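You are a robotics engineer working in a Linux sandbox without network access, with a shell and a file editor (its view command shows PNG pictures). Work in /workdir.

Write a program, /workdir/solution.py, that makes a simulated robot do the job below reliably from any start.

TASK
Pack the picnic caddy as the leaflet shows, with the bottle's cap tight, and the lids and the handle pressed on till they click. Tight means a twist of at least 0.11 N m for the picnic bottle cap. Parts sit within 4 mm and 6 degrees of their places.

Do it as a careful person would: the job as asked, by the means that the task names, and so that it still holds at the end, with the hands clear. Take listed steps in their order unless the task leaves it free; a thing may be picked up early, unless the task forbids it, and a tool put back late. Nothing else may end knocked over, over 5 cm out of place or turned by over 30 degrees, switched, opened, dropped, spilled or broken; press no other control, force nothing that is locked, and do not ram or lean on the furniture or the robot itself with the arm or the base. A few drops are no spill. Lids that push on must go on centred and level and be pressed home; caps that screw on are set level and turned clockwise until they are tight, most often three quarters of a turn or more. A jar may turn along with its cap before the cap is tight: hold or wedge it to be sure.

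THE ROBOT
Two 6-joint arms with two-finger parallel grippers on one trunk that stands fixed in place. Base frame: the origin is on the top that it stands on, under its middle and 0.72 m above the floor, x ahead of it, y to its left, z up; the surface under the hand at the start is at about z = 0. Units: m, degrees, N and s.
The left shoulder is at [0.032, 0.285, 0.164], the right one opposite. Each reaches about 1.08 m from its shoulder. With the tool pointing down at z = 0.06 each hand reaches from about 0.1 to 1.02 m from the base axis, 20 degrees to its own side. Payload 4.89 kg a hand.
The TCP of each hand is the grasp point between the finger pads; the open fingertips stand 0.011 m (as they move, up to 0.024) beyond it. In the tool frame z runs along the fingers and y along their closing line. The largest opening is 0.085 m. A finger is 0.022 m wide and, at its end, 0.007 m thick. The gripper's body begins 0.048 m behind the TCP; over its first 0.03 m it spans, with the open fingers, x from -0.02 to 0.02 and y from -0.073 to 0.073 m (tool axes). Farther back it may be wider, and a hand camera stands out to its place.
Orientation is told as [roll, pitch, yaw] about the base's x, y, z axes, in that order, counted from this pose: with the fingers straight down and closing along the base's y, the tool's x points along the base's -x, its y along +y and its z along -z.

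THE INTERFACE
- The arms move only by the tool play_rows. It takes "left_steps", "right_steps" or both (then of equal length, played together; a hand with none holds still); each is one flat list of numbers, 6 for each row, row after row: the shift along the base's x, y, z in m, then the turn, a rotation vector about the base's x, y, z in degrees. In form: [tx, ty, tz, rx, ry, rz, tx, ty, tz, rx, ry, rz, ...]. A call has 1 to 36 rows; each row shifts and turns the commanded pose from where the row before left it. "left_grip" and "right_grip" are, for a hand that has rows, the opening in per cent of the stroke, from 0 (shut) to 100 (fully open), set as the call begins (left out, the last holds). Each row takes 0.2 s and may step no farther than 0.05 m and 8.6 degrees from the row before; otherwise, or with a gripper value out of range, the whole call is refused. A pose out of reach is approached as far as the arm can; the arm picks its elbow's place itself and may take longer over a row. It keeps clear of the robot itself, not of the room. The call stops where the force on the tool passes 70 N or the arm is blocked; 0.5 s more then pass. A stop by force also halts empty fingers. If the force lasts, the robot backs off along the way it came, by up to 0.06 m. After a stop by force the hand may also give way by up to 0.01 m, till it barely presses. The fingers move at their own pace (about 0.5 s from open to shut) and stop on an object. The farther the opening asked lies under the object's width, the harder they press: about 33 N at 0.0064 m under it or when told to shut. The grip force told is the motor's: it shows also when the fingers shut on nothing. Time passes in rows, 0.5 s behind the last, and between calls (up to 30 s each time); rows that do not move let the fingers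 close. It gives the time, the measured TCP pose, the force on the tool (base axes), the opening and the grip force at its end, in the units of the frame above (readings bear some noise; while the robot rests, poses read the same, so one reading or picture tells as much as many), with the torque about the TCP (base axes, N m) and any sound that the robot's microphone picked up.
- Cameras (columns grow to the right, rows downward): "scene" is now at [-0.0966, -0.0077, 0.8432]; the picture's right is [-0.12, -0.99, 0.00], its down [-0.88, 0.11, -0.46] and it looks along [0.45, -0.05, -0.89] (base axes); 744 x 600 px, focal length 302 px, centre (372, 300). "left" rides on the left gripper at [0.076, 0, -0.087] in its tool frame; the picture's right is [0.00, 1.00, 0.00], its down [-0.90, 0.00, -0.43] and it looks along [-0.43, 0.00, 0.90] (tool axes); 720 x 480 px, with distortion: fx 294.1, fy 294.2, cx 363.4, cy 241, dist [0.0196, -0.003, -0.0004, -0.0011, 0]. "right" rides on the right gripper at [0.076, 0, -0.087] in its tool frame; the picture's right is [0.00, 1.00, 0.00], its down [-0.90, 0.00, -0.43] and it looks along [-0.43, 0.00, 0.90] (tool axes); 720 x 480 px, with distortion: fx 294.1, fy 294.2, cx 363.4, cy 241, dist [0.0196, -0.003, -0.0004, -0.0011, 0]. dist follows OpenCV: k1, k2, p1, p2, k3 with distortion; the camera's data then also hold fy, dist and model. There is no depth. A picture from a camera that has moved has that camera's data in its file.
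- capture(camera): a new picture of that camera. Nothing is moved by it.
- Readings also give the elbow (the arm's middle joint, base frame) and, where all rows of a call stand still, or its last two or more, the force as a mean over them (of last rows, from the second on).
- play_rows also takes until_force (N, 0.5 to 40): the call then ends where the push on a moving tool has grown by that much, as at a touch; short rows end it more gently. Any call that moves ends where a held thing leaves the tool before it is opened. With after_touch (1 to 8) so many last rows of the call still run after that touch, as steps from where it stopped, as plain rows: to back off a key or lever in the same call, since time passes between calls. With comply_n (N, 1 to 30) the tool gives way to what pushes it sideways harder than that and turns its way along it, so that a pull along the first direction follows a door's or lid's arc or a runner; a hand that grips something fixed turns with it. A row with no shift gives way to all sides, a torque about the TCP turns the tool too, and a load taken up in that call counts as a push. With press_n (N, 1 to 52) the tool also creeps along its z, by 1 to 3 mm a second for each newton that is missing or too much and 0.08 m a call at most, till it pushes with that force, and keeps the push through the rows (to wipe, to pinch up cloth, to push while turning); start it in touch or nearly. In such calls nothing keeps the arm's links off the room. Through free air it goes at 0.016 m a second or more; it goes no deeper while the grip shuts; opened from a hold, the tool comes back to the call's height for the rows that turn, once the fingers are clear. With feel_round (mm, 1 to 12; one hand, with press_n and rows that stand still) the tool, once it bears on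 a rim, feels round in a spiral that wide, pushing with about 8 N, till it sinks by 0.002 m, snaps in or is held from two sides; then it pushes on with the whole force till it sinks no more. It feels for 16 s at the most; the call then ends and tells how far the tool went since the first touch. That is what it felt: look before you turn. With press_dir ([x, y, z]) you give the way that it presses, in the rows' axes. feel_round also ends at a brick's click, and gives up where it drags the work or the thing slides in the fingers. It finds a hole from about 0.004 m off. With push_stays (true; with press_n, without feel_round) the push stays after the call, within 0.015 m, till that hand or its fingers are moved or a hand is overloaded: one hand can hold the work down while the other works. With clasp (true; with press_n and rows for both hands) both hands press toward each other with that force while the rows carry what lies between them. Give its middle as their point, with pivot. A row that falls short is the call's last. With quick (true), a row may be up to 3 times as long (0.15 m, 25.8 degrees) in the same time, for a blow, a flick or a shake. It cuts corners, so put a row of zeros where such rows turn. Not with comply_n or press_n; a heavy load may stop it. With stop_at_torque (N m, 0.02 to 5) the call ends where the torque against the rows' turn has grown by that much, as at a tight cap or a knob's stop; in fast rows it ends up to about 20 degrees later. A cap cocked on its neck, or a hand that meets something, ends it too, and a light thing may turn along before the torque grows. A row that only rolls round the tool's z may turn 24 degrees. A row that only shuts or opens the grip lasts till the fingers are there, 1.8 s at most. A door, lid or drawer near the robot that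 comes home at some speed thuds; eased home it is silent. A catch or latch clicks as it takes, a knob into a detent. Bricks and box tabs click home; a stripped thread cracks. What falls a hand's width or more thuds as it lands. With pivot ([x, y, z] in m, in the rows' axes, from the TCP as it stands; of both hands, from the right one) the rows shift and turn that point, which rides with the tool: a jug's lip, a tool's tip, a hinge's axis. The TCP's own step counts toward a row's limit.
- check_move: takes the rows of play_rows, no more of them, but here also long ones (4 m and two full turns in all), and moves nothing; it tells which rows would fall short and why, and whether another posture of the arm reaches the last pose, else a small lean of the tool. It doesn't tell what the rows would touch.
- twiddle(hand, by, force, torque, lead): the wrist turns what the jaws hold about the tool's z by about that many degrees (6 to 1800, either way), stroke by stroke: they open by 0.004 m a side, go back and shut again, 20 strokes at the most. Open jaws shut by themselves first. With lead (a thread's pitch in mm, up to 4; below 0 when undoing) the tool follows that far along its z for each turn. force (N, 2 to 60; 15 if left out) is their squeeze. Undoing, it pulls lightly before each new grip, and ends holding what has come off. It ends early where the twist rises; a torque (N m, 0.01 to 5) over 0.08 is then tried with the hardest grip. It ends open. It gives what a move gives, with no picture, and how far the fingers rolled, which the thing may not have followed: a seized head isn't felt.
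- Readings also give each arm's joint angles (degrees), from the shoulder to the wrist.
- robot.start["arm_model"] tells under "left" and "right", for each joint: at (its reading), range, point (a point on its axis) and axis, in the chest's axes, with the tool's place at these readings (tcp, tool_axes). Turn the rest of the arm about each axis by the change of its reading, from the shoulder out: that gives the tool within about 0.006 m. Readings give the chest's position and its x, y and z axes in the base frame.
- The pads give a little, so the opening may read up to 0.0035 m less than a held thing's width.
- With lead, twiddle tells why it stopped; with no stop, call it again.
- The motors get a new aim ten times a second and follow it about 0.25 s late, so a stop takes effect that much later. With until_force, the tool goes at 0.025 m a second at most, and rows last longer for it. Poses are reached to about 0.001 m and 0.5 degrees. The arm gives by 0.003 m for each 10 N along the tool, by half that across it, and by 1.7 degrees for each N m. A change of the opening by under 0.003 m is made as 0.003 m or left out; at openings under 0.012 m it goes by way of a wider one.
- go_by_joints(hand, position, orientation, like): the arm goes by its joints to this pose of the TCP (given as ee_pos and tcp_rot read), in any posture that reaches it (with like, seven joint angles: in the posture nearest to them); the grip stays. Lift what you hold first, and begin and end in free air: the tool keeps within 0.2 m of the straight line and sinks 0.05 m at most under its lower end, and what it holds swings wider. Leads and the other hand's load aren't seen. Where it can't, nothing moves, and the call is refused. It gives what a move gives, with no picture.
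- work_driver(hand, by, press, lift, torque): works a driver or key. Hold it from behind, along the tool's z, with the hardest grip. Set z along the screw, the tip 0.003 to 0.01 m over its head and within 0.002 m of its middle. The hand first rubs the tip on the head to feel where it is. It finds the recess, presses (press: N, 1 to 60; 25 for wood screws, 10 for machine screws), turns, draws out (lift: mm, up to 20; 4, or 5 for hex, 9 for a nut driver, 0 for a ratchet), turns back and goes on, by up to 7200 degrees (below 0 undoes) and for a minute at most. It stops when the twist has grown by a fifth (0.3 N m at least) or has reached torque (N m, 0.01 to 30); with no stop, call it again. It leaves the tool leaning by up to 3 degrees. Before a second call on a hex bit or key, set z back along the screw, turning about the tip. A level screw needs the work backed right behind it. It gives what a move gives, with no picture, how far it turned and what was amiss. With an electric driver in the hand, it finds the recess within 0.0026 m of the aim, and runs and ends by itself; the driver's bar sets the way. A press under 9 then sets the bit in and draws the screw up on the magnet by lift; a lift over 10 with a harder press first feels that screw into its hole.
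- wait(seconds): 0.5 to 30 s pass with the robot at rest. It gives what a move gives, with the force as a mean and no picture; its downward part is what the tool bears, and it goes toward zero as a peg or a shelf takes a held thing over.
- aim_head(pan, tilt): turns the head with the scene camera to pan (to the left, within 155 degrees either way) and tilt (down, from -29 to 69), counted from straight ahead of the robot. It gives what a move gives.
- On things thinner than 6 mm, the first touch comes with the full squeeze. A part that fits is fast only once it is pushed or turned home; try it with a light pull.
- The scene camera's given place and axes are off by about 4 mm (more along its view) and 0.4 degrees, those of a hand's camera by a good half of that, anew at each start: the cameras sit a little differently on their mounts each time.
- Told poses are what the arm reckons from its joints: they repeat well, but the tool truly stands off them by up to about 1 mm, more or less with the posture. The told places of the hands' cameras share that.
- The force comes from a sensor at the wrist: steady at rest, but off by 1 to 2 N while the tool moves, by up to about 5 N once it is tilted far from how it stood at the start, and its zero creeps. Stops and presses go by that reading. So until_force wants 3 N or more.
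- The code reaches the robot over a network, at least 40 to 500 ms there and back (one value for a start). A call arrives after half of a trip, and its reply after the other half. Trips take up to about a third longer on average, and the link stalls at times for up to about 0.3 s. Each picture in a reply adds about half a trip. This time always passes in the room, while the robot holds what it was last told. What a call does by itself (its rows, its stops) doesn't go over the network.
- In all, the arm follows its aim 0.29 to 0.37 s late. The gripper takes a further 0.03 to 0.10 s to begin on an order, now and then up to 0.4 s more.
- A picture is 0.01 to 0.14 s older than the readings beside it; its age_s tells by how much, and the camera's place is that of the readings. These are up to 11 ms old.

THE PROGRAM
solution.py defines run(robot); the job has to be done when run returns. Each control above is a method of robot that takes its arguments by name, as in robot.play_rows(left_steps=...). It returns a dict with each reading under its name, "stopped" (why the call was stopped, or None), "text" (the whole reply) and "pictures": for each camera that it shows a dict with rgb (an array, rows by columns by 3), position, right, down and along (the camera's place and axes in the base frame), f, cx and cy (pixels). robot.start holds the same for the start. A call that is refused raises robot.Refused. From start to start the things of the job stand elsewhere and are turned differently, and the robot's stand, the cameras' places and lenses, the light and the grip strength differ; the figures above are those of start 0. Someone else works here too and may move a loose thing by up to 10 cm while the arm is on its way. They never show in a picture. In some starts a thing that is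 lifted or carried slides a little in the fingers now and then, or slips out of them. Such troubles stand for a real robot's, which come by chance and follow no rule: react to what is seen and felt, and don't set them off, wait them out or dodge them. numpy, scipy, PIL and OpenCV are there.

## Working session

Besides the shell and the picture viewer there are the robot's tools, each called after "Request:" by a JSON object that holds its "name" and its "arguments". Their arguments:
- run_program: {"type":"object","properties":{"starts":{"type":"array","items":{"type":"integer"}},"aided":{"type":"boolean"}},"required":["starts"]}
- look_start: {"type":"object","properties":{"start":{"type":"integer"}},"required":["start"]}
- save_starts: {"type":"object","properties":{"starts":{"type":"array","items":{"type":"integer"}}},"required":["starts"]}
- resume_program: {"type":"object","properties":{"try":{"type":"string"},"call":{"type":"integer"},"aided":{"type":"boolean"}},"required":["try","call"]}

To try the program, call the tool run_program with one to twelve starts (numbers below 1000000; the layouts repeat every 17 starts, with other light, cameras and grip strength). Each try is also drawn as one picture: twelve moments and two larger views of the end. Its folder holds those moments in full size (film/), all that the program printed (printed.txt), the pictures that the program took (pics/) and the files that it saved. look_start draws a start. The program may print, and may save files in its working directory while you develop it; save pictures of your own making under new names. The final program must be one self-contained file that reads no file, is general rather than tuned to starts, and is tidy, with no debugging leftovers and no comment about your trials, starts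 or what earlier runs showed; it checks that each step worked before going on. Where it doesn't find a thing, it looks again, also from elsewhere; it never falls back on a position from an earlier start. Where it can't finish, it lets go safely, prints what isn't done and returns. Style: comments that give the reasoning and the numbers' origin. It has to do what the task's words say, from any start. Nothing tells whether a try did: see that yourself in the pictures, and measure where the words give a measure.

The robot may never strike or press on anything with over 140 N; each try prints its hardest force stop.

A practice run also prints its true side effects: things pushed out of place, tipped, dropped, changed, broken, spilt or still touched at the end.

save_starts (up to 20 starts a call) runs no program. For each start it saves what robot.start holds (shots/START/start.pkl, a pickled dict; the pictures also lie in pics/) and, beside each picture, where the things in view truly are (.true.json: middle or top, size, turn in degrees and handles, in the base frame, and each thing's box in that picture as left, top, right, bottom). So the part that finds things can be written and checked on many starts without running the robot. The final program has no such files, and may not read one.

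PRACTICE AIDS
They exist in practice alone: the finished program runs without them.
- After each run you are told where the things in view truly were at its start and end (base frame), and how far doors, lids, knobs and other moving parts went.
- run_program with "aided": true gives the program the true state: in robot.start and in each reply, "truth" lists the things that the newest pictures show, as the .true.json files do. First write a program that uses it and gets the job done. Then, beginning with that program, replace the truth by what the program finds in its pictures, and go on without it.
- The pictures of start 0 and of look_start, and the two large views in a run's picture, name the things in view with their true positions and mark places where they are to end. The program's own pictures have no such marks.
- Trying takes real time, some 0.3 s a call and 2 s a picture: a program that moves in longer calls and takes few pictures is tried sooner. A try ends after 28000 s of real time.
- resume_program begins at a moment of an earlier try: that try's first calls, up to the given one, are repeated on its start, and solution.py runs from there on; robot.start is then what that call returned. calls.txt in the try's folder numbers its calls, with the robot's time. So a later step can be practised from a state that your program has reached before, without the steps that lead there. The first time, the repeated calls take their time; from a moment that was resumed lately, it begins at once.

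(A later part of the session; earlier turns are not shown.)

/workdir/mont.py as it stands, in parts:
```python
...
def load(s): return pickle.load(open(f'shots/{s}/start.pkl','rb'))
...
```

View /tmp/a.png

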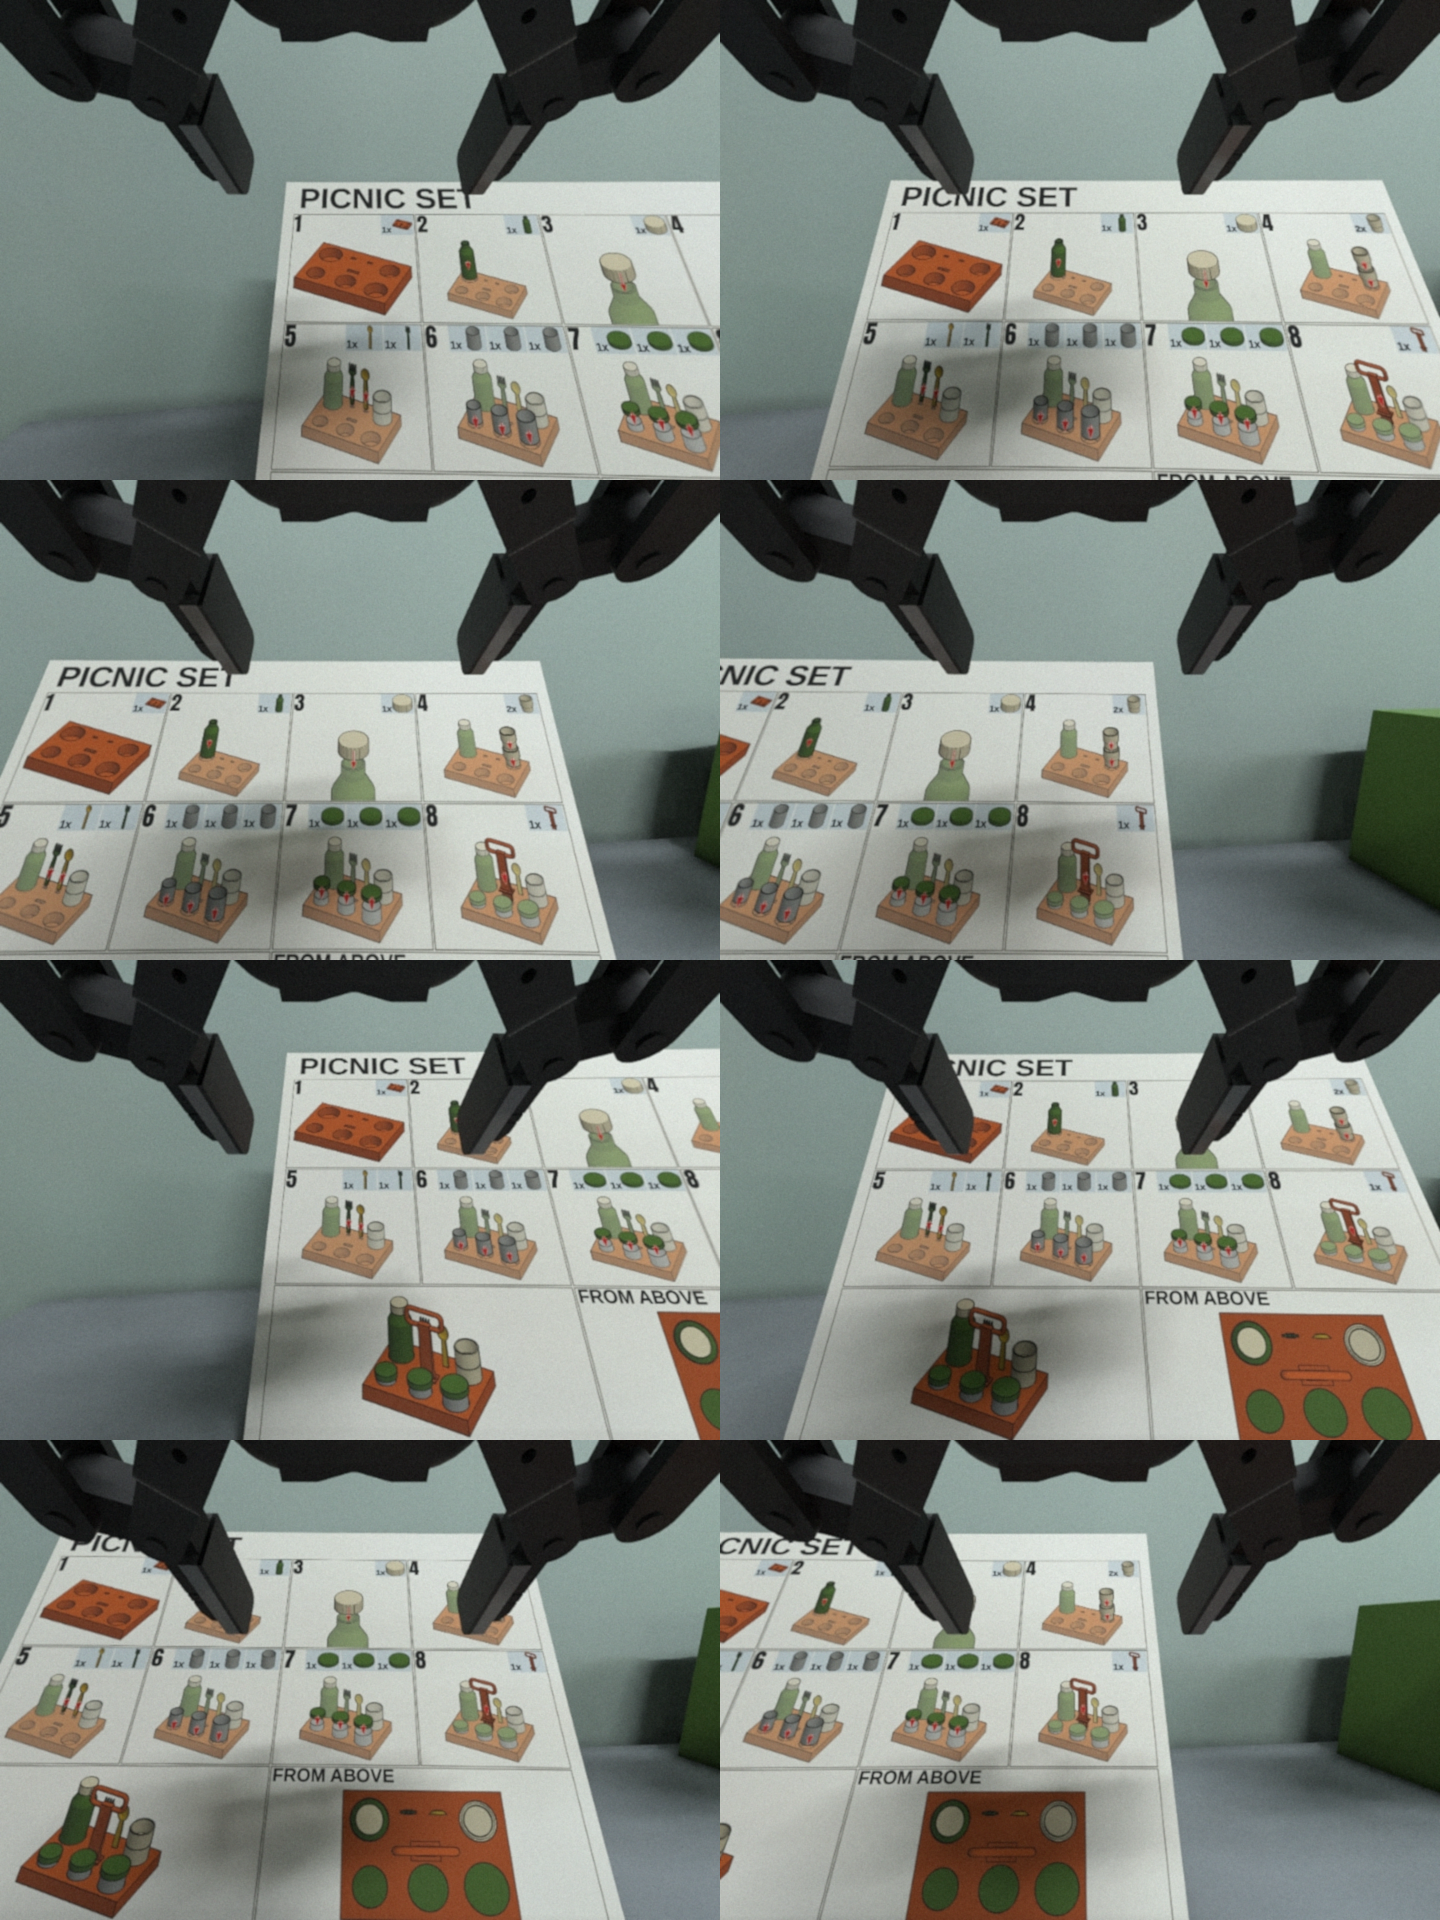

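```bash
cd /workdir; cat > dev/leaf.py <<'E'
import cv2,pickle,numpy as np
def g(i):
    r=pickle.load(open(f'runs/003_start0/leaf{i}.pkl','rb'))
    return r['pictures']['left']['rgb'][::-1,::-1,::-1]
a=cv2.resize(g(6)[320:480,490:720],None,fx=4,fy=4,interpolation=cv2.INTER_CUBIC)
b=cv2.resize(g(7)[320:480,330:560],None,fx=4,fy=4,interpolation=cv2.INTER_CUBIC)
c=cv2.resize(g(0)[320:480,270:500],None,fx=4,fy=4,interpolation=cv2.INTER_CUBIC)
d=cv2.resize(g(5)[320:480,320:550],None,fx=4,fy=4,interpolation=cv2.INTER_CUBIC)
cv2.imwrite('/tmp/a.png',np.vstack([np.hstack([a,b]),np.hstack([c,d])]))
ims=[pickle.load(open(f'runs/003_start0/{n}.pkl','rb'))['pictures']['right']['rgb'][:,:,::-1] for n in ['caddy0','caddy1','h0','h1']]
cv2.imwrite('/tmp/b.png',np.vstack([np.hstack(ims[:2]),np.hstack(ims[2:])]))
E
python3 dev/leaf.py
```

```text
(no output)
```

View /tmp/a.png

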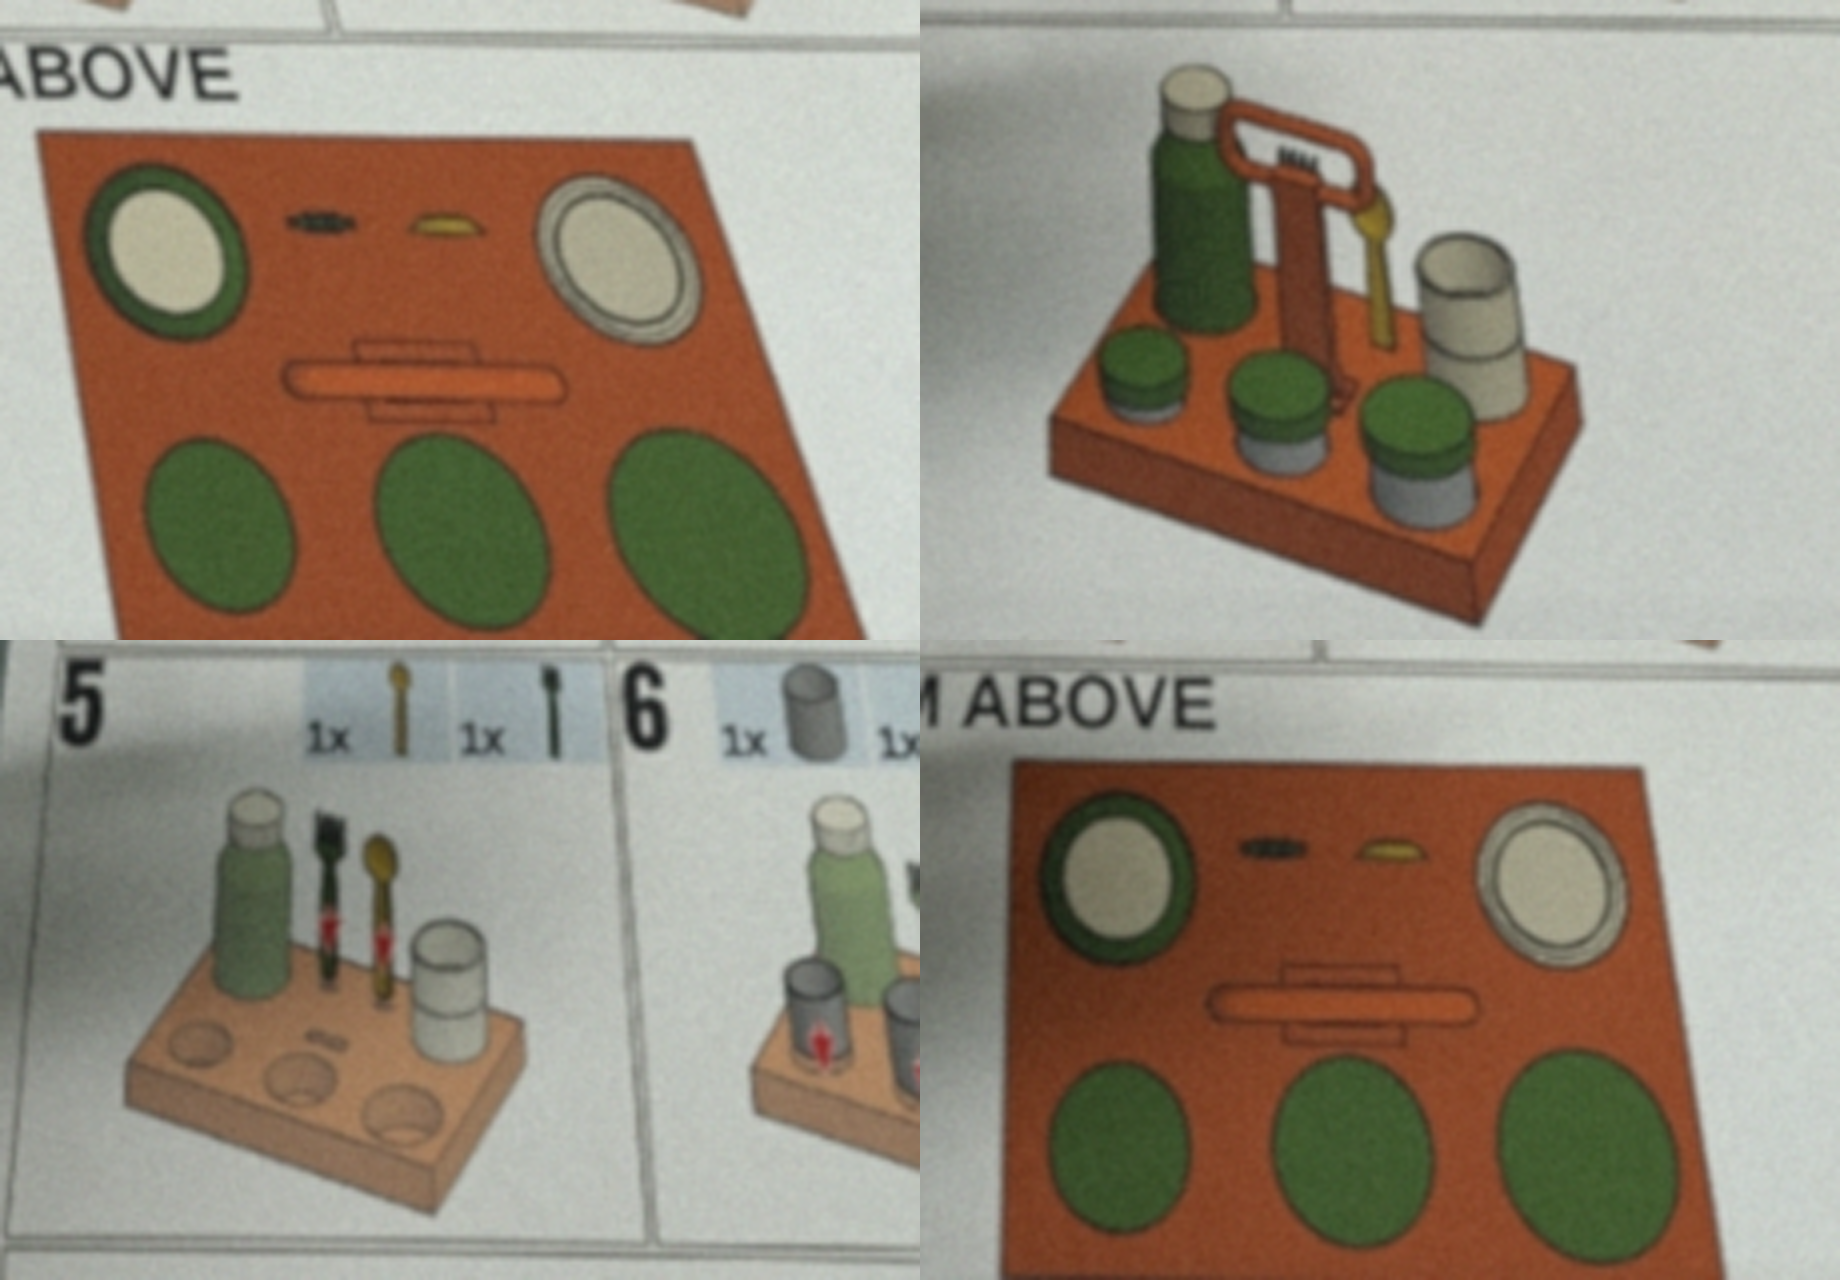

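View /tmp/b.png

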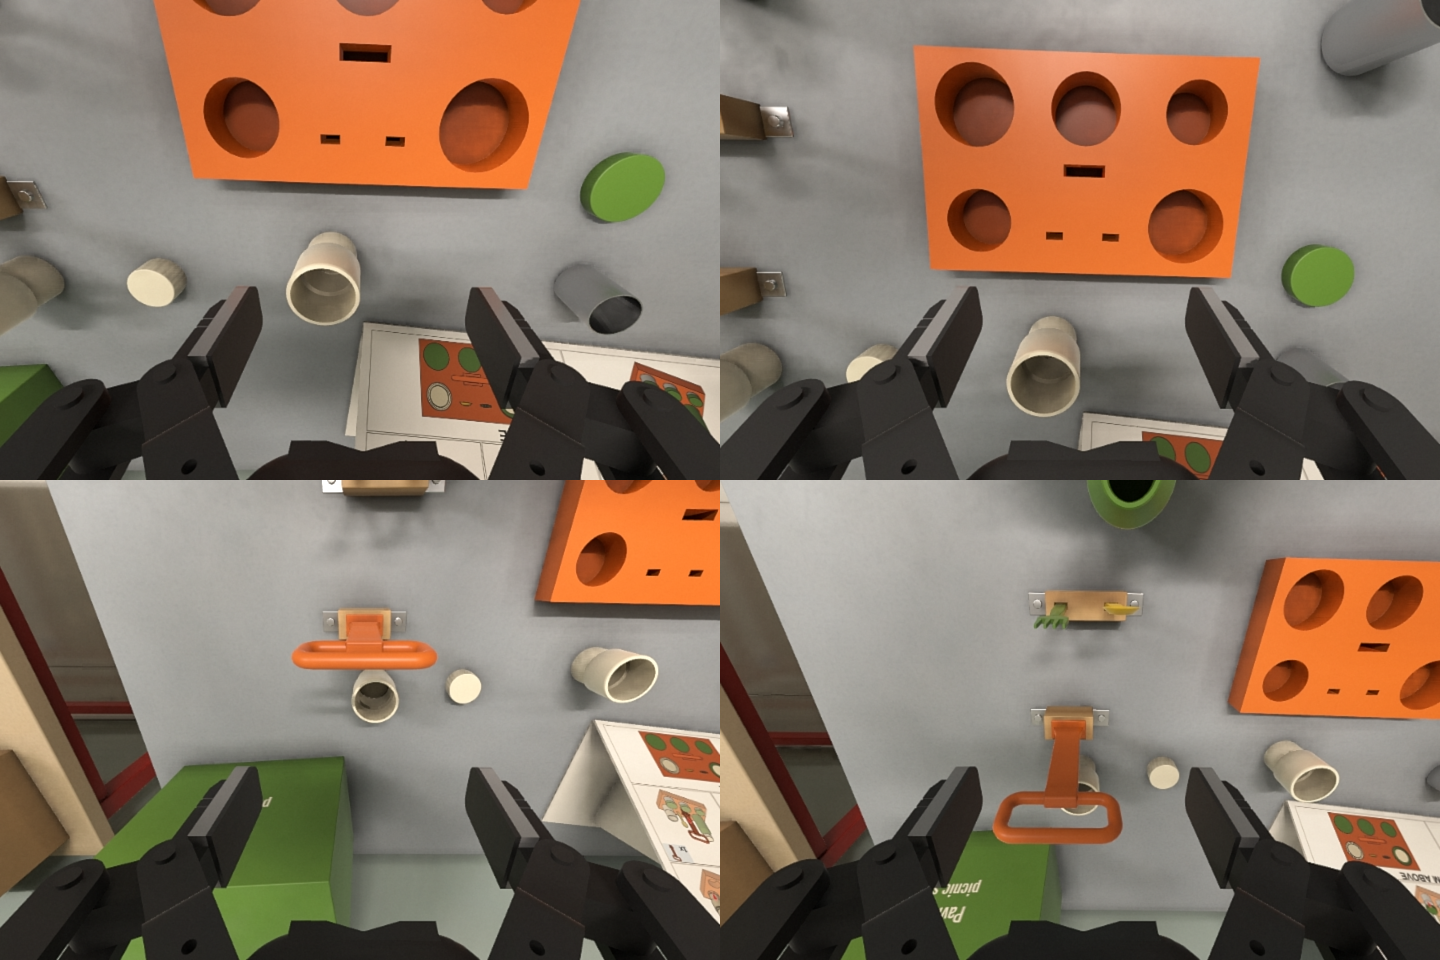

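```bash
cd /workdir
cat > dev/kin.py <<'E'
import numpy as np
from scipy.spatial.transform import Rotation as Rot
R0=np.diag([-1.,1.,-1.])
Z=np.array([0,0,1.])
def fk(hand,q):
    q=np.radians(np.atleast_2d(q)); c,s=np.cos,np.sin
    o=np.zeros(len(q))
    e=np.stack([c(q[:,0]),s(q[:,0]),o],1); l=np.stack([-s(q[:,0]),c(q[:,0]),o],1)
    d=lambda a: s(a)[:,None]*e+c(a)[:,None]*Z
    S=np.array([0.06,-0.42,0.164])+0.138*l
    E=S+0.425*d(q[:,1])-0.131*l
    W1=E+0.392*d(q[:,1]+q[:,2]); W2=W1+0.127*l
    a=q[:,1]+q[:,2]-q[:,3]
    g=d(a+np.pi/2); n=-d(a)
    W3=W2+0.1*g
    z=s(q[:,4])[:,None]*n+c(q[:,4])[:,None]*l
    x=-c(q[:,5])[:,None]*g-s(q[:,5])[:,None]*np.cross(z,g)
    R=np.stack([x,np.cross(z,x),z],2); p=W3+0.2422*z
    if hand=='left':
        M=np.array([1,-1,1.]); p=p*M; R=R*M[:,None]*M[None,:]
    return p,R
if __name__=='__main__':
    import pickle,glob
    for f in [f'shots/{s}/start.pkl' for s in range(17)]+sorted(glob.glob('runs/003*/*.pkl')):
        d=pickle.load(open(f,'rb'))
        out=[]
        for h in ('left','right'):
            q=np.delete(d[h+'_joint angles'],2)
            p,R=fk(h,q)
            Rt=Rot.from_euler('xyz',d[h+'_tcp_rot'],degrees=True).as_matrix()@R0
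            out.append((np.round(q),np.round((p[0]-d[h+'_ee_pos'])*1000,1),np.round(np.degrees(Rot.from_matrix(R[0]@Rt.T).magnitude()),2)))
        print(f[-14:],*out[0],*out[1])
    for s in range(17):
        d=pickle.load(open(f'shots/{s}/start.pkl','rb'))
        print(s,d['left_ee_pos'],d['right_ee_pos'],[(round(p['f']),p['rgb'].shape[:2],p['cx'],p['cy']) for p in d['pictures'].values()], d['pictures']['scene']['position'])
E
python3 dev/kin.py
```

```text
ts/0/start.pkl [ 12.   3.  99. 102.  90.  12.] [-0.1 -0.4  0.2] 0.0 [ -0.  -8. 111. 103.  90.  -0.] [-0.   0.1  0. ] 0.0
ts/1/start.pkl [16.  7. 87. 94. 90. 16.] [ 0.2  0.3 -0.4] 0.0 [-70.   3.  87.  90.  90. -70.] [-0.4 -0.2 -0.1] 0.0
ts/2/start.pkl [-17.  -6. 100.  94.  90. -17.] [0.  0.1 0. ] 0.0 [15.  6. 89. 95. 90. 15.] [ 0.1 -0.4  0.6] 0.14
ts/3/start.pkl [-8. 13. 82. 95. 90. -8.] [-0.1 -0.1  0.1] 0.0 [ 4.  3. 95. 98. 90.  4.] [ 0.2 -0.3 -0.5] 0.0
ts/4/start.pkl [-97. -18. 107.  89.  90. -97.] [0.1 0.1 0.2] 0.1 [38. 18. 78. 97. 90. 38.] [-0.2  0.2 -0.2] 0.0
ts/5/start.pkl [18. 22. 74. 96. 90. 18.] [-0.2  0.3 -0.5] 0.1 [-59.   8.  82.  90.  90. -59.] [ 0.5  0.1 -0.9] 0.1
ts/6/start.pkl [-21.  -8.  99.  91.  90. -21.] [ 0.  -0.3 -0.6] 0.0 [23. 15. 82. 96. 90. 23.] [-0.   0.3  0.3] 0.0
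ts/7/start.pkl [-7.  6. 90. 95. 90. -7.] [-0.3 -0.5 -0.2] 0.1 [-3. 11. 82. 93. 90. -3.] [-0.1 -0.4  0.1] 0.1
ts/8/start.pkl [ 13.  11.  91. 102.  90.  13.] [-0.1  0.3  0.3] 0.0 [-64.   4.  97. 101.  90. -64.] [-0.5 -0.1 -0.3] 0.04
ts/9/start.pkl [ -6.  18.  82. 100.  90.  -6.] [0.  0.4 0.4] 0.0 [ 13.   4.  97. 101.  90.  13.] [ 0.  -0.1 -0.4] 0.02
s/10/start.pkl [ 7. 16. 81. 97. 90.  7.] [-0.3 -0.6 -0.6] 0.1 [  6.   4.  98. 103.  90.   6.] [ 0.1  0.3 -0.2] 0.0
s/11/start.pkl [-12.  16.  85. 100.  90. -12.] [ 0.3  0.6 -0.2] 0.1 [24.  1. 87. 88. 90. 24.] [-0.4  0.2 -0.6] 0.1
s/12/start.pkl [26. 17. 75. 92. 90. 25.] [-0.4 -0.3 -0.8] 0.14 [-86.  -1. 102. 101.  90. -86.] [0.  0.1 0.4] 0.02
s/13/start.pkl [ -7.  -9. 103.  94.  90.  -7.] [ 0.1  0.2 -0.1] 0.0 [24. 16. 83. 98. 90. 24.] [-0.1 -0.6 -0.5] 0.04
s/14/start.pkl [25. 16. 70. 86. 90. 25.] [ 0.4  0.4 -0.4] 0.11 [-25.   7.  88.  95.  90. -25.] [-0.7 -0.2 -0.4] 0.04
s/15/start.pkl [ 16.   7.  94. 101.  90.  15.] [-0.1 -0.4 -0.2] 0.1 [ 5. -4. 93. 89. 90.  5.] [ 0.   0.4 -1. ] 0.14
s/16/start.pkl [20. 25. 71. 96. 90. 20.] [ 0.2 -0.1  0.3] 0.1 [-31.  -0.  95.  95.  90. -31.] [-0.2 -0.5  0.3] 0.05Traceback (most recent call last):
  File "/workdir/dev/kin.py", line 28, in <module>
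    q=np.delete(d[h+'_joint angles'],2)
                ~^^^^^^^^^^^^^^^^^^^
KeyError: 'left_joint angles'
```

```bash
cd /workdir; python3 - <<'E'
import pickle
for s in range(17):
    d=pickle.load(open(f'shots/{s}/start.pkl','rb'))
    print(s,d['left_ee_pos'],d['right_ee_pos'],[(k,round(p['f']),p['rgb'].shape[:2],p['cx'],p['cy']) for k,p in d['pictures'].items()], d['pictures']['scene']['position'])
r=pickle.load(open('runs/003_start0/h0.pkl','rb')); print(r.keys(), r['text']); print({k:v for k,v in r['pictures']['right'].items() if k!='rgb'}); print(r['truth'][0])
E
```

```text
0 [0.5284, 0.1866, 0.2659] [0.4817, -0.2868, 0.2531] [('scene', 302, (600, 744), 372.0, 300.0), ('right', 294, (480, 720), 363.4, 241.0), ('left', 294, (480, 720), 363.4, 241.0)] [-0.0966 -0.0077  0.8432]
1 [0.5438, 0.1386, 0.3145] [0.3658, -0.8565, 0.3469] [('scene', 365, (600, 744), 372.0, 300.0), ('right', 294, (480, 720), 363.4, 241.0), ('left', 294, (480, 720), 363.4, 241.0)] [-0.0961 -0.0129  0.8444]
2 [0.5262, 0.4191, 0.3164] [0.5413, -0.1485, 0.3098] [('scene', 372, (600, 744), 372.0, 300.0), ('right', 294, (480, 720), 363.4, 241.0), ('left', 294, (480, 720), 363.4, 241.0)] [-0.0936 -0.0077  0.846 ]
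3 [0.6589, 0.3658, 0.3023] [0.5616, -0.2476, 0.2913] [('scene', 278, (600, 744), 372.0, 300.0), ('right', 294, (480, 720), 363.4, 241.0), ('left', 294, (480, 720), 363.4, 241.0)] [-0.0874 -0.0042  0.8524]
4 [0.1504, 0.7929, 0.331] [0.4693, 0.0681, 0.2798] [('scene', 361, (600, 744), 372.0, 300.0), ('right', 294, (480, 720), 363.4, 241.0), ('left', 294, (480, 720), 363.4, 241.0)] [-0.0957  0.0216  0.847 ]
5 [0.6403, 0.0939, 0.2704] [0.4549, -0.8217, 0.3441] [('scene', 305, (600, 744), 372.0, 300.0), ('right', 294, (480, 720), 363.4, 241.0), ('left', 294, (480, 720), 363.4, 241.0)] [-0.0946 -0.0197  0.8476]
6 [0.5139, 0.4535, 0.3354] [0.5571, -0.0626, 0.2903] [('scene', 293, (600, 744), 372.0, 300.0), ('right', 294, (480, 720), 363.4, 241.0), ('left', 294, (480, 720), 363.4, 241.0)] [-0.0934 -0.0048  0.8461]
7 [0.6035, 0.3541, 0.308] [0.6408, -0.3173, 0.3178] [('scene', 278, (600, 744), 372.0, 300.0), ('right', 294, (480, 720), 363.4, 241.0), ('left', 294, (480, 720), 363.4, 241.0)] [-0.0965 -0.0118  0.8438]
8 [0.5795, 0.1643, 0.261] [0.4059, -0.8244, 0.271] [('scene', 287, (600, 744), 372.0, 300.0), ('right', 294, (480, 720), 363.4, 241.0), ('left', 294, (480, 720), 363.4, 241.0)] [-0.0863 -0.0023  0.8536]
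9 [0.6843, 0.3451, 0.2614] [0.533, -0.175, 0.2711] [('scene', 333, (600, 744), 372.0, 300.0), ('right', 294, (480, 720), 363.4, 241.0), ('left', 294, (480, 720), 363.4, 241.0)] [-9.300e-02 -5.000e-04  8.463e-01]
10 [0.6473, 0.2114, 0.2815] [0.5596, -0.2376, 0.2589] [('scene', 368, (600, 744), 372.0, 300.0), ('right', 294, (480, 720), 363.4, 241.0), ('left', 294, (480, 720), 363.4, 241.0)] [-0.0915 -0.0076  0.8482]
11 [0.6729, 0.4095, 0.2593] [0.4653, -0.0942, 0.3575] [('scene', 326, (600, 744), 372.0, 300.0), ('right', 294, (480, 720), 363.4, 241.0), ('left', 294, (480, 720), 363.4, 241.0)] [-0.0973 -0.0041  0.8423]
12 [0.56, 0.0336, 0.3142] [0.226, -0.8852, 0.2717] [('scene', 379, (600, 744), 372.0, 300.0), ('right', 294, (480, 720), 363.4, 241.0), ('left', 294, (480, 720), 363.4, 241.0)] [-0.0989 -0.0223  0.8443]
13 [0.4962, 0.3413, 0.3174] [0.5578, -0.0546, 0.274] [('scene', 335, (600, 744), 372.0, 300.0), ('right', 294, (480, 720), 363.4, 241.0), ('left', 294, (480, 720), 363.4, 241.0)] [-0.0954 -0.0014  0.8438]
14 [0.5585, 0.0438, 0.3552] [0.6109, -0.5296, 0.3093] [('scene', 362, (600, 744), 372.0, 300.0), ('right', 294, (480, 720), 363.4, 241.0), ('left', 294, (480, 720), 363.4, 241.0)] [-0.0964 -0.0179  0.8452]
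15 [0.5412, 0.1479, 0.2718] [0.5041, -0.2454, 0.3552] [('scene', 346, (600, 744), 372.0, 300.0), ('right', 294, (480, 720), 363.4, 241.0), ('left', 294, (480, 720), 363.4, 241.0)] [-0.0941 -0.0029  0.8451]
16 [0.6457, 0.0705, 0.2642] [0.5491, -0.5539, 0.3159] [('scene', 386, (600, 744), 372.0, 300.0), ('right', 294, (480, 720), 363.4, 241.0), ('left', 294, (480, 720), 363.4, 241.0)] [-0.0929 -0.0084  0.8468]
dict_keys(['stopped', 'text', 'taken', 'truth', 'pictures']) taken
{'position': array([ 0.375, -0.399,  0.387]), 'right': array([ 1.8e-03,  1.0e+00, -5.0e-04]), 'down': array([ 0.9043, -0.0014,  0.427 ]), 'along': array([ 0.427 , -0.0011, -0.9043]), 'f': 294.1, 'cx': 363.4, 'cy': 241.0, 'fy': 294.2, 'dist': array([ 0.0196, -0.003 , -0.0004, -0.0011,  0.    ]), 'model': 'radial', 'age_s': 0.044}
{'name': 'picnic caddy', 'centre': [0.319, -0.074, 0.018], 'size': [0.24, 0.16, 0.036], 'yaw': -92.0, 'tilt': 0, 'foot_top_z': [0.0, 0.036]}
```

```bash
cd /workdir; mkdir -p src; cat > src/10_kin.py <<'E'
# ======================================================================================
# Arm geometry
# ======================================================================================
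# Lengths are read off robot.start["arm_model"]. They are given for the right arm; the left
# one is its mirror image in y and has the same joint readings. Angles are in degrees.
ARM_BASE = np.array([0.06, -0.42, 0.164])  # where the first two joint axes cross
UPPER_ARM, FOREARM = 0.425, 0.392
SHOULDER_OUT, ELBOW_BACK, WRIST_OUT = 0.138, 0.131, 0.127  # steps along the second joint's axis
WRIST_DROP, WRIST_TO_TCP = 0.100, 0.2422
# The told ranges less a few degrees; the elbow and the fifth joint are also kept away from
# the stretched postures, in which the arm could not follow straight rows.
JOINT_LOW = np.array([-160.0, -80.0, 14.0, -55.0, 15.0, -171.0])
JOINT_HIGH = np.array([160.0, 105.0, 160.0, 260.0, 165.0, 171.0])
HANDS = ("left", "right")
OTHER = {"left": "right", "right": "left"}
MIRROR = {"left": np.array([1.0, -1.0, 1.0]), "right": np.ones(3)}
UP = np.array([0.0, 0.0, 1.0])
TOOL_DOWN = np.diag([-1.0, 1.0, -1.0])  # the tool's axes at roll = pitch = yaw = 0
STROKE = 0.085


def rot_z(degrees):
    return Rotation.from_euler("z", degrees, degrees=True).as_matrix()


def rot_y(degrees):
    return Rotation.from_euler("y", degrees, degrees=True).as_matrix()


def frame(position=(0, 0, 0), axes=np.eye(3)):
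    """A pose as a 4 x 4 matrix."""
    pose = np.eye(4)
    pose[:3, :3], pose[:3, 3] = axes, position
    return pose


def shifted(pose, shift):
    """The pose moved along the base's axes."""
    return frame(pose[:3, 3] + shift, pose[:3, :3])


def apply(pose, points):
    return np.asarray(points) @ pose[:3, :3].T + pose[:3, 3]


def yaw_of(pose):
    return np.degrees(np.arctan2(pose[1, 0], pose[0, 0]))


def lean_of(pose):
    """Angle between a part's axis and the vertical."""
    return np.degrees(np.arccos(np.clip(pose[2, 2], -1, 1)))


def wrap(degrees):
    return (degrees + 180.0) % 360.0 - 180.0


def unit(vectors):
    return vectors / np.maximum(np.linalg.norm(vectors, axis=-1, keepdims=True), 1e-12)


def arm_chain(hand, joints):
    """For rows of joint angles: the tool poses, and the links as capsules (ends, radii)."""
    q = np.radians(np.atleast_2d(joints))
    sin, cos = np.sin(q), np.cos(q)
    zero = np.zeros(len(q))
    ahead = np.stack([cos[:, 0], sin[:, 0], zero], 1)
    side = np.stack([-sin[:, 0], cos[:, 0], zero], 1)

    def leaning(angle):
        return np.sin(angle)[:, None] * ahead + np.cos(angle)[:, None] * UP

    base = ARM_BASE + 0 * ahead
    shoulder = base + SHOULDER_OUT * side
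    elbow = shoulder + UPPER_ARM * leaning(q[:, 1])
    forearm = elbow - ELBOW_BACK * side
    wrist1 = forearm + FOREARM * leaning(q[:, 1] + q[:, 2])
    wrist2 = wrist1 + WRIST_OUT * side
    pitch = q[:, 1] + q[:, 2] - q[:, 3]
    out = leaning(pitch + np.pi / 2)
    wrist3 = wrist2 + WRIST_DROP * out
    z = -sin[:, 4:5] * leaning(pitch) + cos[:, 4:5] * side
    x = -cos[:, 5:6] * out - sin[:, 5:6] * np.cross(z, out)
    mirror = MIRROR[hand]
    poses = np.tile(np.eye(4), (len(q), 1, 1))
    poses[:, :3, :3] = np.stack([x, np.cross(z, x), z], 2) * mirror[:, None] * mirror
    poses[:, :3, 3] = (wrist3 + WRIST_TO_TCP * z) * mirror
    links = [(base - 0.11 * UP, base + 0.02 * UP), (base, shoulder + 0.02 * side), (shoulder, elbow),
             (elbow + 0.02 * side, forearm), (forearm, wrist1), (wrist1 - 0.02 * side, wrist2),
             (wrist2 - 0.02 * out, wrist3), (wrist3 - 0.02 * z, wrist3 + 0.10 * z)]
    return poses, np.array(links).transpose(2, 0, 1, 3) * mirror


# Radii of the links in arm_chain's order (column, shoulder, upper arm, elbow, forearm and the
# three wrist housings), measured in the cameras' pictures.
LINK_RADII = np.array([0.066, 0.062, 0.055, 0.062, 0.044, 0.042, 0.042, 0.042])


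def solve_joints(hand, poses):
    """Joint angles (elbow up) for tool poses, and whether each is within reach and range."""
    poses = np.reshape(poses, (-1, 4, 4))
    mirror = MIRROR[hand]
    x, z = poses[:, :3, 0] * mirror, poses[:, :3, 2] * mirror
    wrist3 = poses[:, :3, 3] * mirror - WRIST_TO_TCP * z - ARM_BASE
    offset = SHOULDER_OUT - ELBOW_BACK + WRIST_OUT
    radius = np.hypot(wrist3[:, 0], wrist3[:, 1])
    q1 = np.arctan2(wrist3[:, 1], wrist3[:, 0]) - np.arcsin(offset / np.maximum(radius, offset))
    ahead = np.stack([np.cos(q1), np.sin(q1), 0 * q1], 1)
    side = np.cross(UP, ahead)
    q5 = np.arccos(np.clip((z * side).sum(1), -1, 1))
    pitch = np.arctan2(-(z * ahead).sum(1), -z[:, 2])
    out = np.cos(pitch)[:, None] * ahead - np.sin(pitch)[:, None] * UP
    wrist2 = wrist3 - WRIST_DROP * out
    far, high = (wrist2 * ahead).sum(1), wrist2[:, 2]
    bend = (far ** 2 + high ** 2 - UPPER_ARM ** 2 - FOREARM ** 2) / (2 * UPPER_ARM * FOREARM)
    q3 = np.arccos(np.clip(bend, -1, 1))
    q2 = np.arctan2(far, high) - np.arctan2(FOREARM * np.sin(q3), UPPER_ARM + FOREARM * np.cos(q3))
    q6 = np.arctan2(-(x * np.cross(z, out)).sum(1), -(x * out).sum(1))
    joints = np.degrees(np.stack([q1, q2, q3, q2 + q3 - pitch, q5, q6], 1))
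    joints[:, 0] = wrap(joints[:, 0])
    # Close to the first joint's axis a short step of the tool asks for a wide swing of the arm.
    reachable = (radius > offset + 0.03) & ((joints > JOINT_LOW) & (joints < JOINT_HIGH)).all(1)
    return joints, reachable


def tip_reach(opening):
    """How far the fingertips stand beyond the TCP. They swing on 57.5 mm links, which gives
    the told 11 mm when open and 24 mm when shut."""
    return np.sqrt(0.0575 ** 2 - (0.037 - (STROKE - opening) / 2) ** 2) - 0.033
E
cat > src/00_head.py <<'E'
"""Pack the picnic caddy as its leaflet shows."""
import cv2
import numpy as np
from scipy.spatial.transform import Rotation
E
cat > dev/collect0.py <<'E'
import pickle
class Bot:
    def __init__(s,robot): s.r=robot; s.s=robot.start; s.shots=[]; s.truth={}; s.note(robot.start)
    def note(s,r):
        for t in r.get('truth',[]): s.truth[(t['name'],round(t['centre'][0],2),round(t['centre'][1],2))]=t
    def q(s,h): return np.delete(s.s[h+'_joint angles'],2)
    def pose(s,h): return frame(s.s[h+'_ee_pos'],Rotation.from_euler('xyz',s.s[h+'_tcp_rot'],degrees=True).as_matrix()@TOOL_DOWN)
    def rows(s,h,poses):
        cur=s.pose(h); out=[]
        for P in poses:
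            out.append(np.r_[P[:3,3]-cur[:3,3],Rotation.from_matrix(P[:3,:3]@cur[:3,:3].T).as_rotvec(degrees=True)]); cur=P
        return np.array(out)
    def goq(s,goals,grip=None):
        n=1
        for h,q1 in goals.items():
            P,_=arm_chain(h,np.linspace(s.q(h),q1,50))
            r=s.rows(h,P[1:])
            n=max(n,int(np.ceil(max(np.linalg.norm(r[:,:3],axis=1).max()*49/0.042,np.linalg.norm(r[:,3:],axis=1).max()*49/7.5))))
        R={h:s.rows(h,arm_chain(h,np.linspace(s.q(h),q1,n+1))[0][1:]) for h,q1 in goals.items()}
        for i in range(0,n,36):
            a={h+'_steps':[float(x) for x in r[i:i+36].ravel()] for h,r in R.items()}
            if grip is not None: a.update({h+'_grip':grip for h in R})
            s.s=s.r.play_rows(**a)
            if s.s['stopped'] or 'out of reach' in s.s['text']: print('STOP',s.s['stopped'],[l for l in s.s['text'].split('\n') if 'reach' in l])
    def goto(s,h,P,grip=None):
        q,ok=solve_joints(h,P)
        if not ok[0]: print('unreachable',h,P[:3,3],q); return False
        s.goq({h:q[0]},grip); return True
    def cap(s,c,tag=''):
        r=s.r.capture(camera=c); s.note(r)
        p=dict(r['pictures'][c]); p['rgb']=cv2.imencode('.png',p['rgb'])[1]
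        s.shots.append(dict(cam=c,tag=tag,pic=p,state={k:v for k,v in s.s.items() if k not in('pictures','text','truth')},truth=r.get('truth')))
    def save(s): pickle.dump(dict(shots=s.shots,truth=list(s.truth.values())),open('data.pkl','wb'))
def posture(q1,rho,z,q6):
    P=frame([0.06+rho,-0.42+0.134,z],TOOL_DOWN)
    q=solve_joints('right',P)[0][0]; q[0]=q1; q[5]=q6; return q
E
cat > dev/run_survey.py <<'E'
def run(robot):
    b=Bot(robot)
    for c in ('scene','left','right'):
        p=dict(robot.start['pictures'][c]); p['rgb']=cv2.imencode('.png',p['rgb'])[1]
        b.shots.append(dict(cam=c,tag='start',pic=p,state={k:v for k,v in b.s.items() if k not in('pictures','text','truth')},truth=None))
    up={}
    for h in HANDS:
        P=b.pose(h); P[2,3]=0.37; up[h]=solve_joints(h,P)[0][0]
    b.goq(up)
    b.goq({h:posture(b.q(h)[0],0.36,0.37,b.q(h)[5]) for h in HANDS})
    for q6 in (-135,-45,45,135):
        b.goq({h:posture(2,0.34,0.36,q6) for h in HANDS})
        for h in HANDS: b.cap(h,'survey')
    b.cap('scene','survey')
    b.save()
E
cat src/00_head.py src/10_kin.py dev/collect0.py dev/run_survey.py > solution.py
python3 - <<'E'
import sys; sys.path.insert(0,'/workdir')
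from solution import *
rng=np.random.default_rng(0)
for h in HANDS:
    q=rng.uniform([-90,-30,40,20,30,-170],[90,60,140,170,150,170],(1000,6))
    P,L=arm_chain(h,q); q2,ok=solve_joints(h,P)
    print(L.shape, ok.mean(), (np.abs(q2-q).max(1)[ok]<1e-6).mean())
print(posture(2,.34,.36,0), tip_reach(0),tip_reach(0.085))
E
```

```text
(1000, 8, 2, 3) 0.967 1.0
(1000, 8, 2, 3) 0.976 0.9989754098360656
[  2.         -20.6530314  104.72090964  84.06787824  90.
   0.        ] 0.02423635208501674 0.01101420225336363
```

Request:
{"name": "run_program", "arguments": {"starts": [0,12], "aided": true}}

```text
start 0: the program ran to its end; ended at 20 s after 15 calls; force stops 0; side effects: none; picture: runs/004_start0/film.png
truly, at the start (base frame, m): picnic caddy middle [0.319, -0.074, 0.018], turned -92.0 degrees; small picnic tub middle [0.506, 0.133, 0.025], turned -103.0 degrees; medium picnic tub middle [0.292, 0.362, 0.03], turned 83.0 degrees; large picnic tub middle [0.217, 0.14, 0.035], turned -172.0 degrees; picnic bottle middle [0.164, -0.333, 0.083], turned 50.0 degrees; picnic beaker middle [0.501, -0.388, 0.034], turned -21.0 degrees; picnic beaker middle [0.475, -0.105, 0.034], turned 56.0 degrees; picnic fork middle [0.282, -0.406, 0.074], turned -90.0 degrees; picnic spoon middle [0.278, -0.354, 0.073], turned -90.0 degrees; small tub lid middle [0.322, 0.276, 0.007], turned -14.0 degrees; medium tub lid middle [0.41, 0.136, 0.007], turned -12.0 degrees; large tub lid middle [0.14, 0.3, 0.007], turned -66.0 degrees; picnic bottle cap middle [0.502, -0.269, 0.011], turned -84.0 degrees; caddy handle middle [0.42, -0.4, 0.108], turned -90.0 degrees; leaflet middle [0.675, 0.122, 0.133], turned -97.0 degrees; picnic gift box middle [0.71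, -0.55, 0.105], turned -86.0 degrees
truly, at the end (base frame, m): picnic caddy middle [0.319, -0.074, 0.018], turned -92.0 degrees; small picnic tub middle [0.506, 0.133, 0.025], turned -103.0 degrees; medium picnic tub middle [0.292, 0.362, 0.03], turned 83.0 degrees; large picnic tub middle [0.217, 0.14, 0.035], turned -172.0 degrees; picnic bottle middle [0.164, -0.333, 0.083], turned 50.0 degrees; picnic beaker middle [0.501, -0.388, 0.034], turned -21.0 degrees; picnic beaker middle [0.475, -0.105, 0.034], turned 56.0 degrees; picnic fork middle [0.282, -0.406, 0.074], turned -90.0 degrees; picnic spoon middle [0.278, -0.354, 0.073], turned -90.0 degrees; small tub lid middle [0.322, 0.276, 0.007], turned -14.0 degrees; medium tub lid middle [0.41, 0.136, 0.007], turned -12.0 degrees; large tub lid middle [0.14, 0.3, 0.007], turned -66.0 degrees; picnic bottle cap middle [0.502, -0.269, 0.011], turned -84.0 degrees; caddy handle middle [0.42, -0.4, 0.108], turned -90.0 degrees; leaflet middle [0.675, 0.122, 0.133], turned -97.0 degrees

start 12: the program ran to its end; ended at 20 s after 15 calls; force stops 0; side effects: none; picture: runs/004_start12/film.png
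truly, at the start (base frame, m): picnic caddy middle [0.437, -0.225, 0.018], turned 89.0 degrees; small picnic tub middle [0.213, -0.305, 0.025], turned -93.0 degrees; medium picnic tub middle [0.433, 0.135, 0.03], turned 124.0 degrees; large picnic tub middle [0.387, 0.039, 0.035], turned -140.0 degrees; picnic bottle middle [0.144, -0.516, 0.083], turned -141.0 degrees; picnic beaker middle [0.295, -0.424, 0.034], turned -48.0 degrees; picnic beaker middle [0.251, -0.15, 0.034], turned -32.0 degrees; picnic fork middle [0.282, -0.556, 0.074], turned -90.0 degrees; picnic spoon middle [0.278, -0.504, 0.073], turned -90.0 degrees; small tub lid middle [0.41, 0.256, 0.007], turned 59.0 degrees; medium tub lid middle [0.136, 0.06, 0.007], turned 31.0 degrees; large tub lid middle [0.219, 0.226, 0.007], turned 114.0 degrees; picnic bottle cap middle [0.603, -0.34, 0.011], turned 49.0 degrees; caddy handle middle [0.42, -0.55, 0.108], turned -90.0 degrees; leaflet middle [0.671, 0.072, 0.133], turned -81.0 degrees
truly, at the end (base frame, m): picnic caddy middle [0.437, -0.225, 0.018], turned 89.0 degrees; small picnic tub middle [0.213, -0.305, 0.025], turned -93.0 degrees; medium picnic tub middle [0.433, 0.135, 0.03], turned 124.0 degrees; large picnic tub middle [0.387, 0.039, 0.035], turned -140.0 degrees; picnic bottle middle [0.144, -0.516, 0.083], turned -141.0 degrees; picnic beaker middle [0.295, -0.424, 0.034], turned -48.0 degrees; picnic beaker middle [0.251, -0.15, 0.034], turned -32.0 degrees; picnic fork middle [0.282, -0.556, 0.074], turned -90.0 degrees; picnic spoon middle [0.278, -0.504, 0.073], turned -90.0 degrees; small tub lid middle [0.41, 0.256, 0.007], turned 59.0 degrees; medium tub lid middle [0.136, 0.06, 0.007], turned 31.0 degrees; large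 tub lid middle [0.219, 0.226, 0.007], turned 114.0 degrees; picnic bottle cap middle [0.603, -0.34, 0.011], turned 49.0 degrees; caddy handle middle [0.42, -0.55, 0.108], turned -90.0 degrees; leaflet middle [0.671, 0.072, 0.133], turned -81.0 degrees
```

```bash
cd /workdir; cat > dev/data.py <<'E'
import pickle,cv2,numpy as np,glob
def load(path):
    d=pickle.load(open(path+'/data.pkl','rb'))
    for s in d['shots']: s['pic']['rgb']=cv2.imdecode(s['pic']['rgb'],1)
    return d
def sheet(ims,cols,out,scale=1):
    H=max(i.shape[0] for i in ims); W=max(i.shape[1] for i in ims)
    ims=[cv2.copyMakeBorder(i if i.ndim==3 else cv2.cvtColor(i,cv2.COLOR_GRAY2RGB),0,H-i.shape[0],0,W-i.shape[1],0) for i in ims]
    while len(ims)%cols: ims.append(ims[0]*0)
    m=np.vstack([np.hstack(ims[i:i+cols]) for i in range(0,len(ims),cols)])
    if scale!=1: m=cv2.resize(m,None,fx=scale,fy=scale,interpolation=cv2.INTER_AREA if scale<1 else cv2.INTER_CUBIC)
    cv2.imwrite(out,m[:,:,::-1])
E
cd dev; python3 -c "
from data import *
d=load('../runs/004_start12')
sheet([s['pic']['rgb'] for s in d['shots'] if s['tag']=='survey' and s['cam']!='scene'],2,'/tmp/a.png')
"
```

```text
(no output)
```

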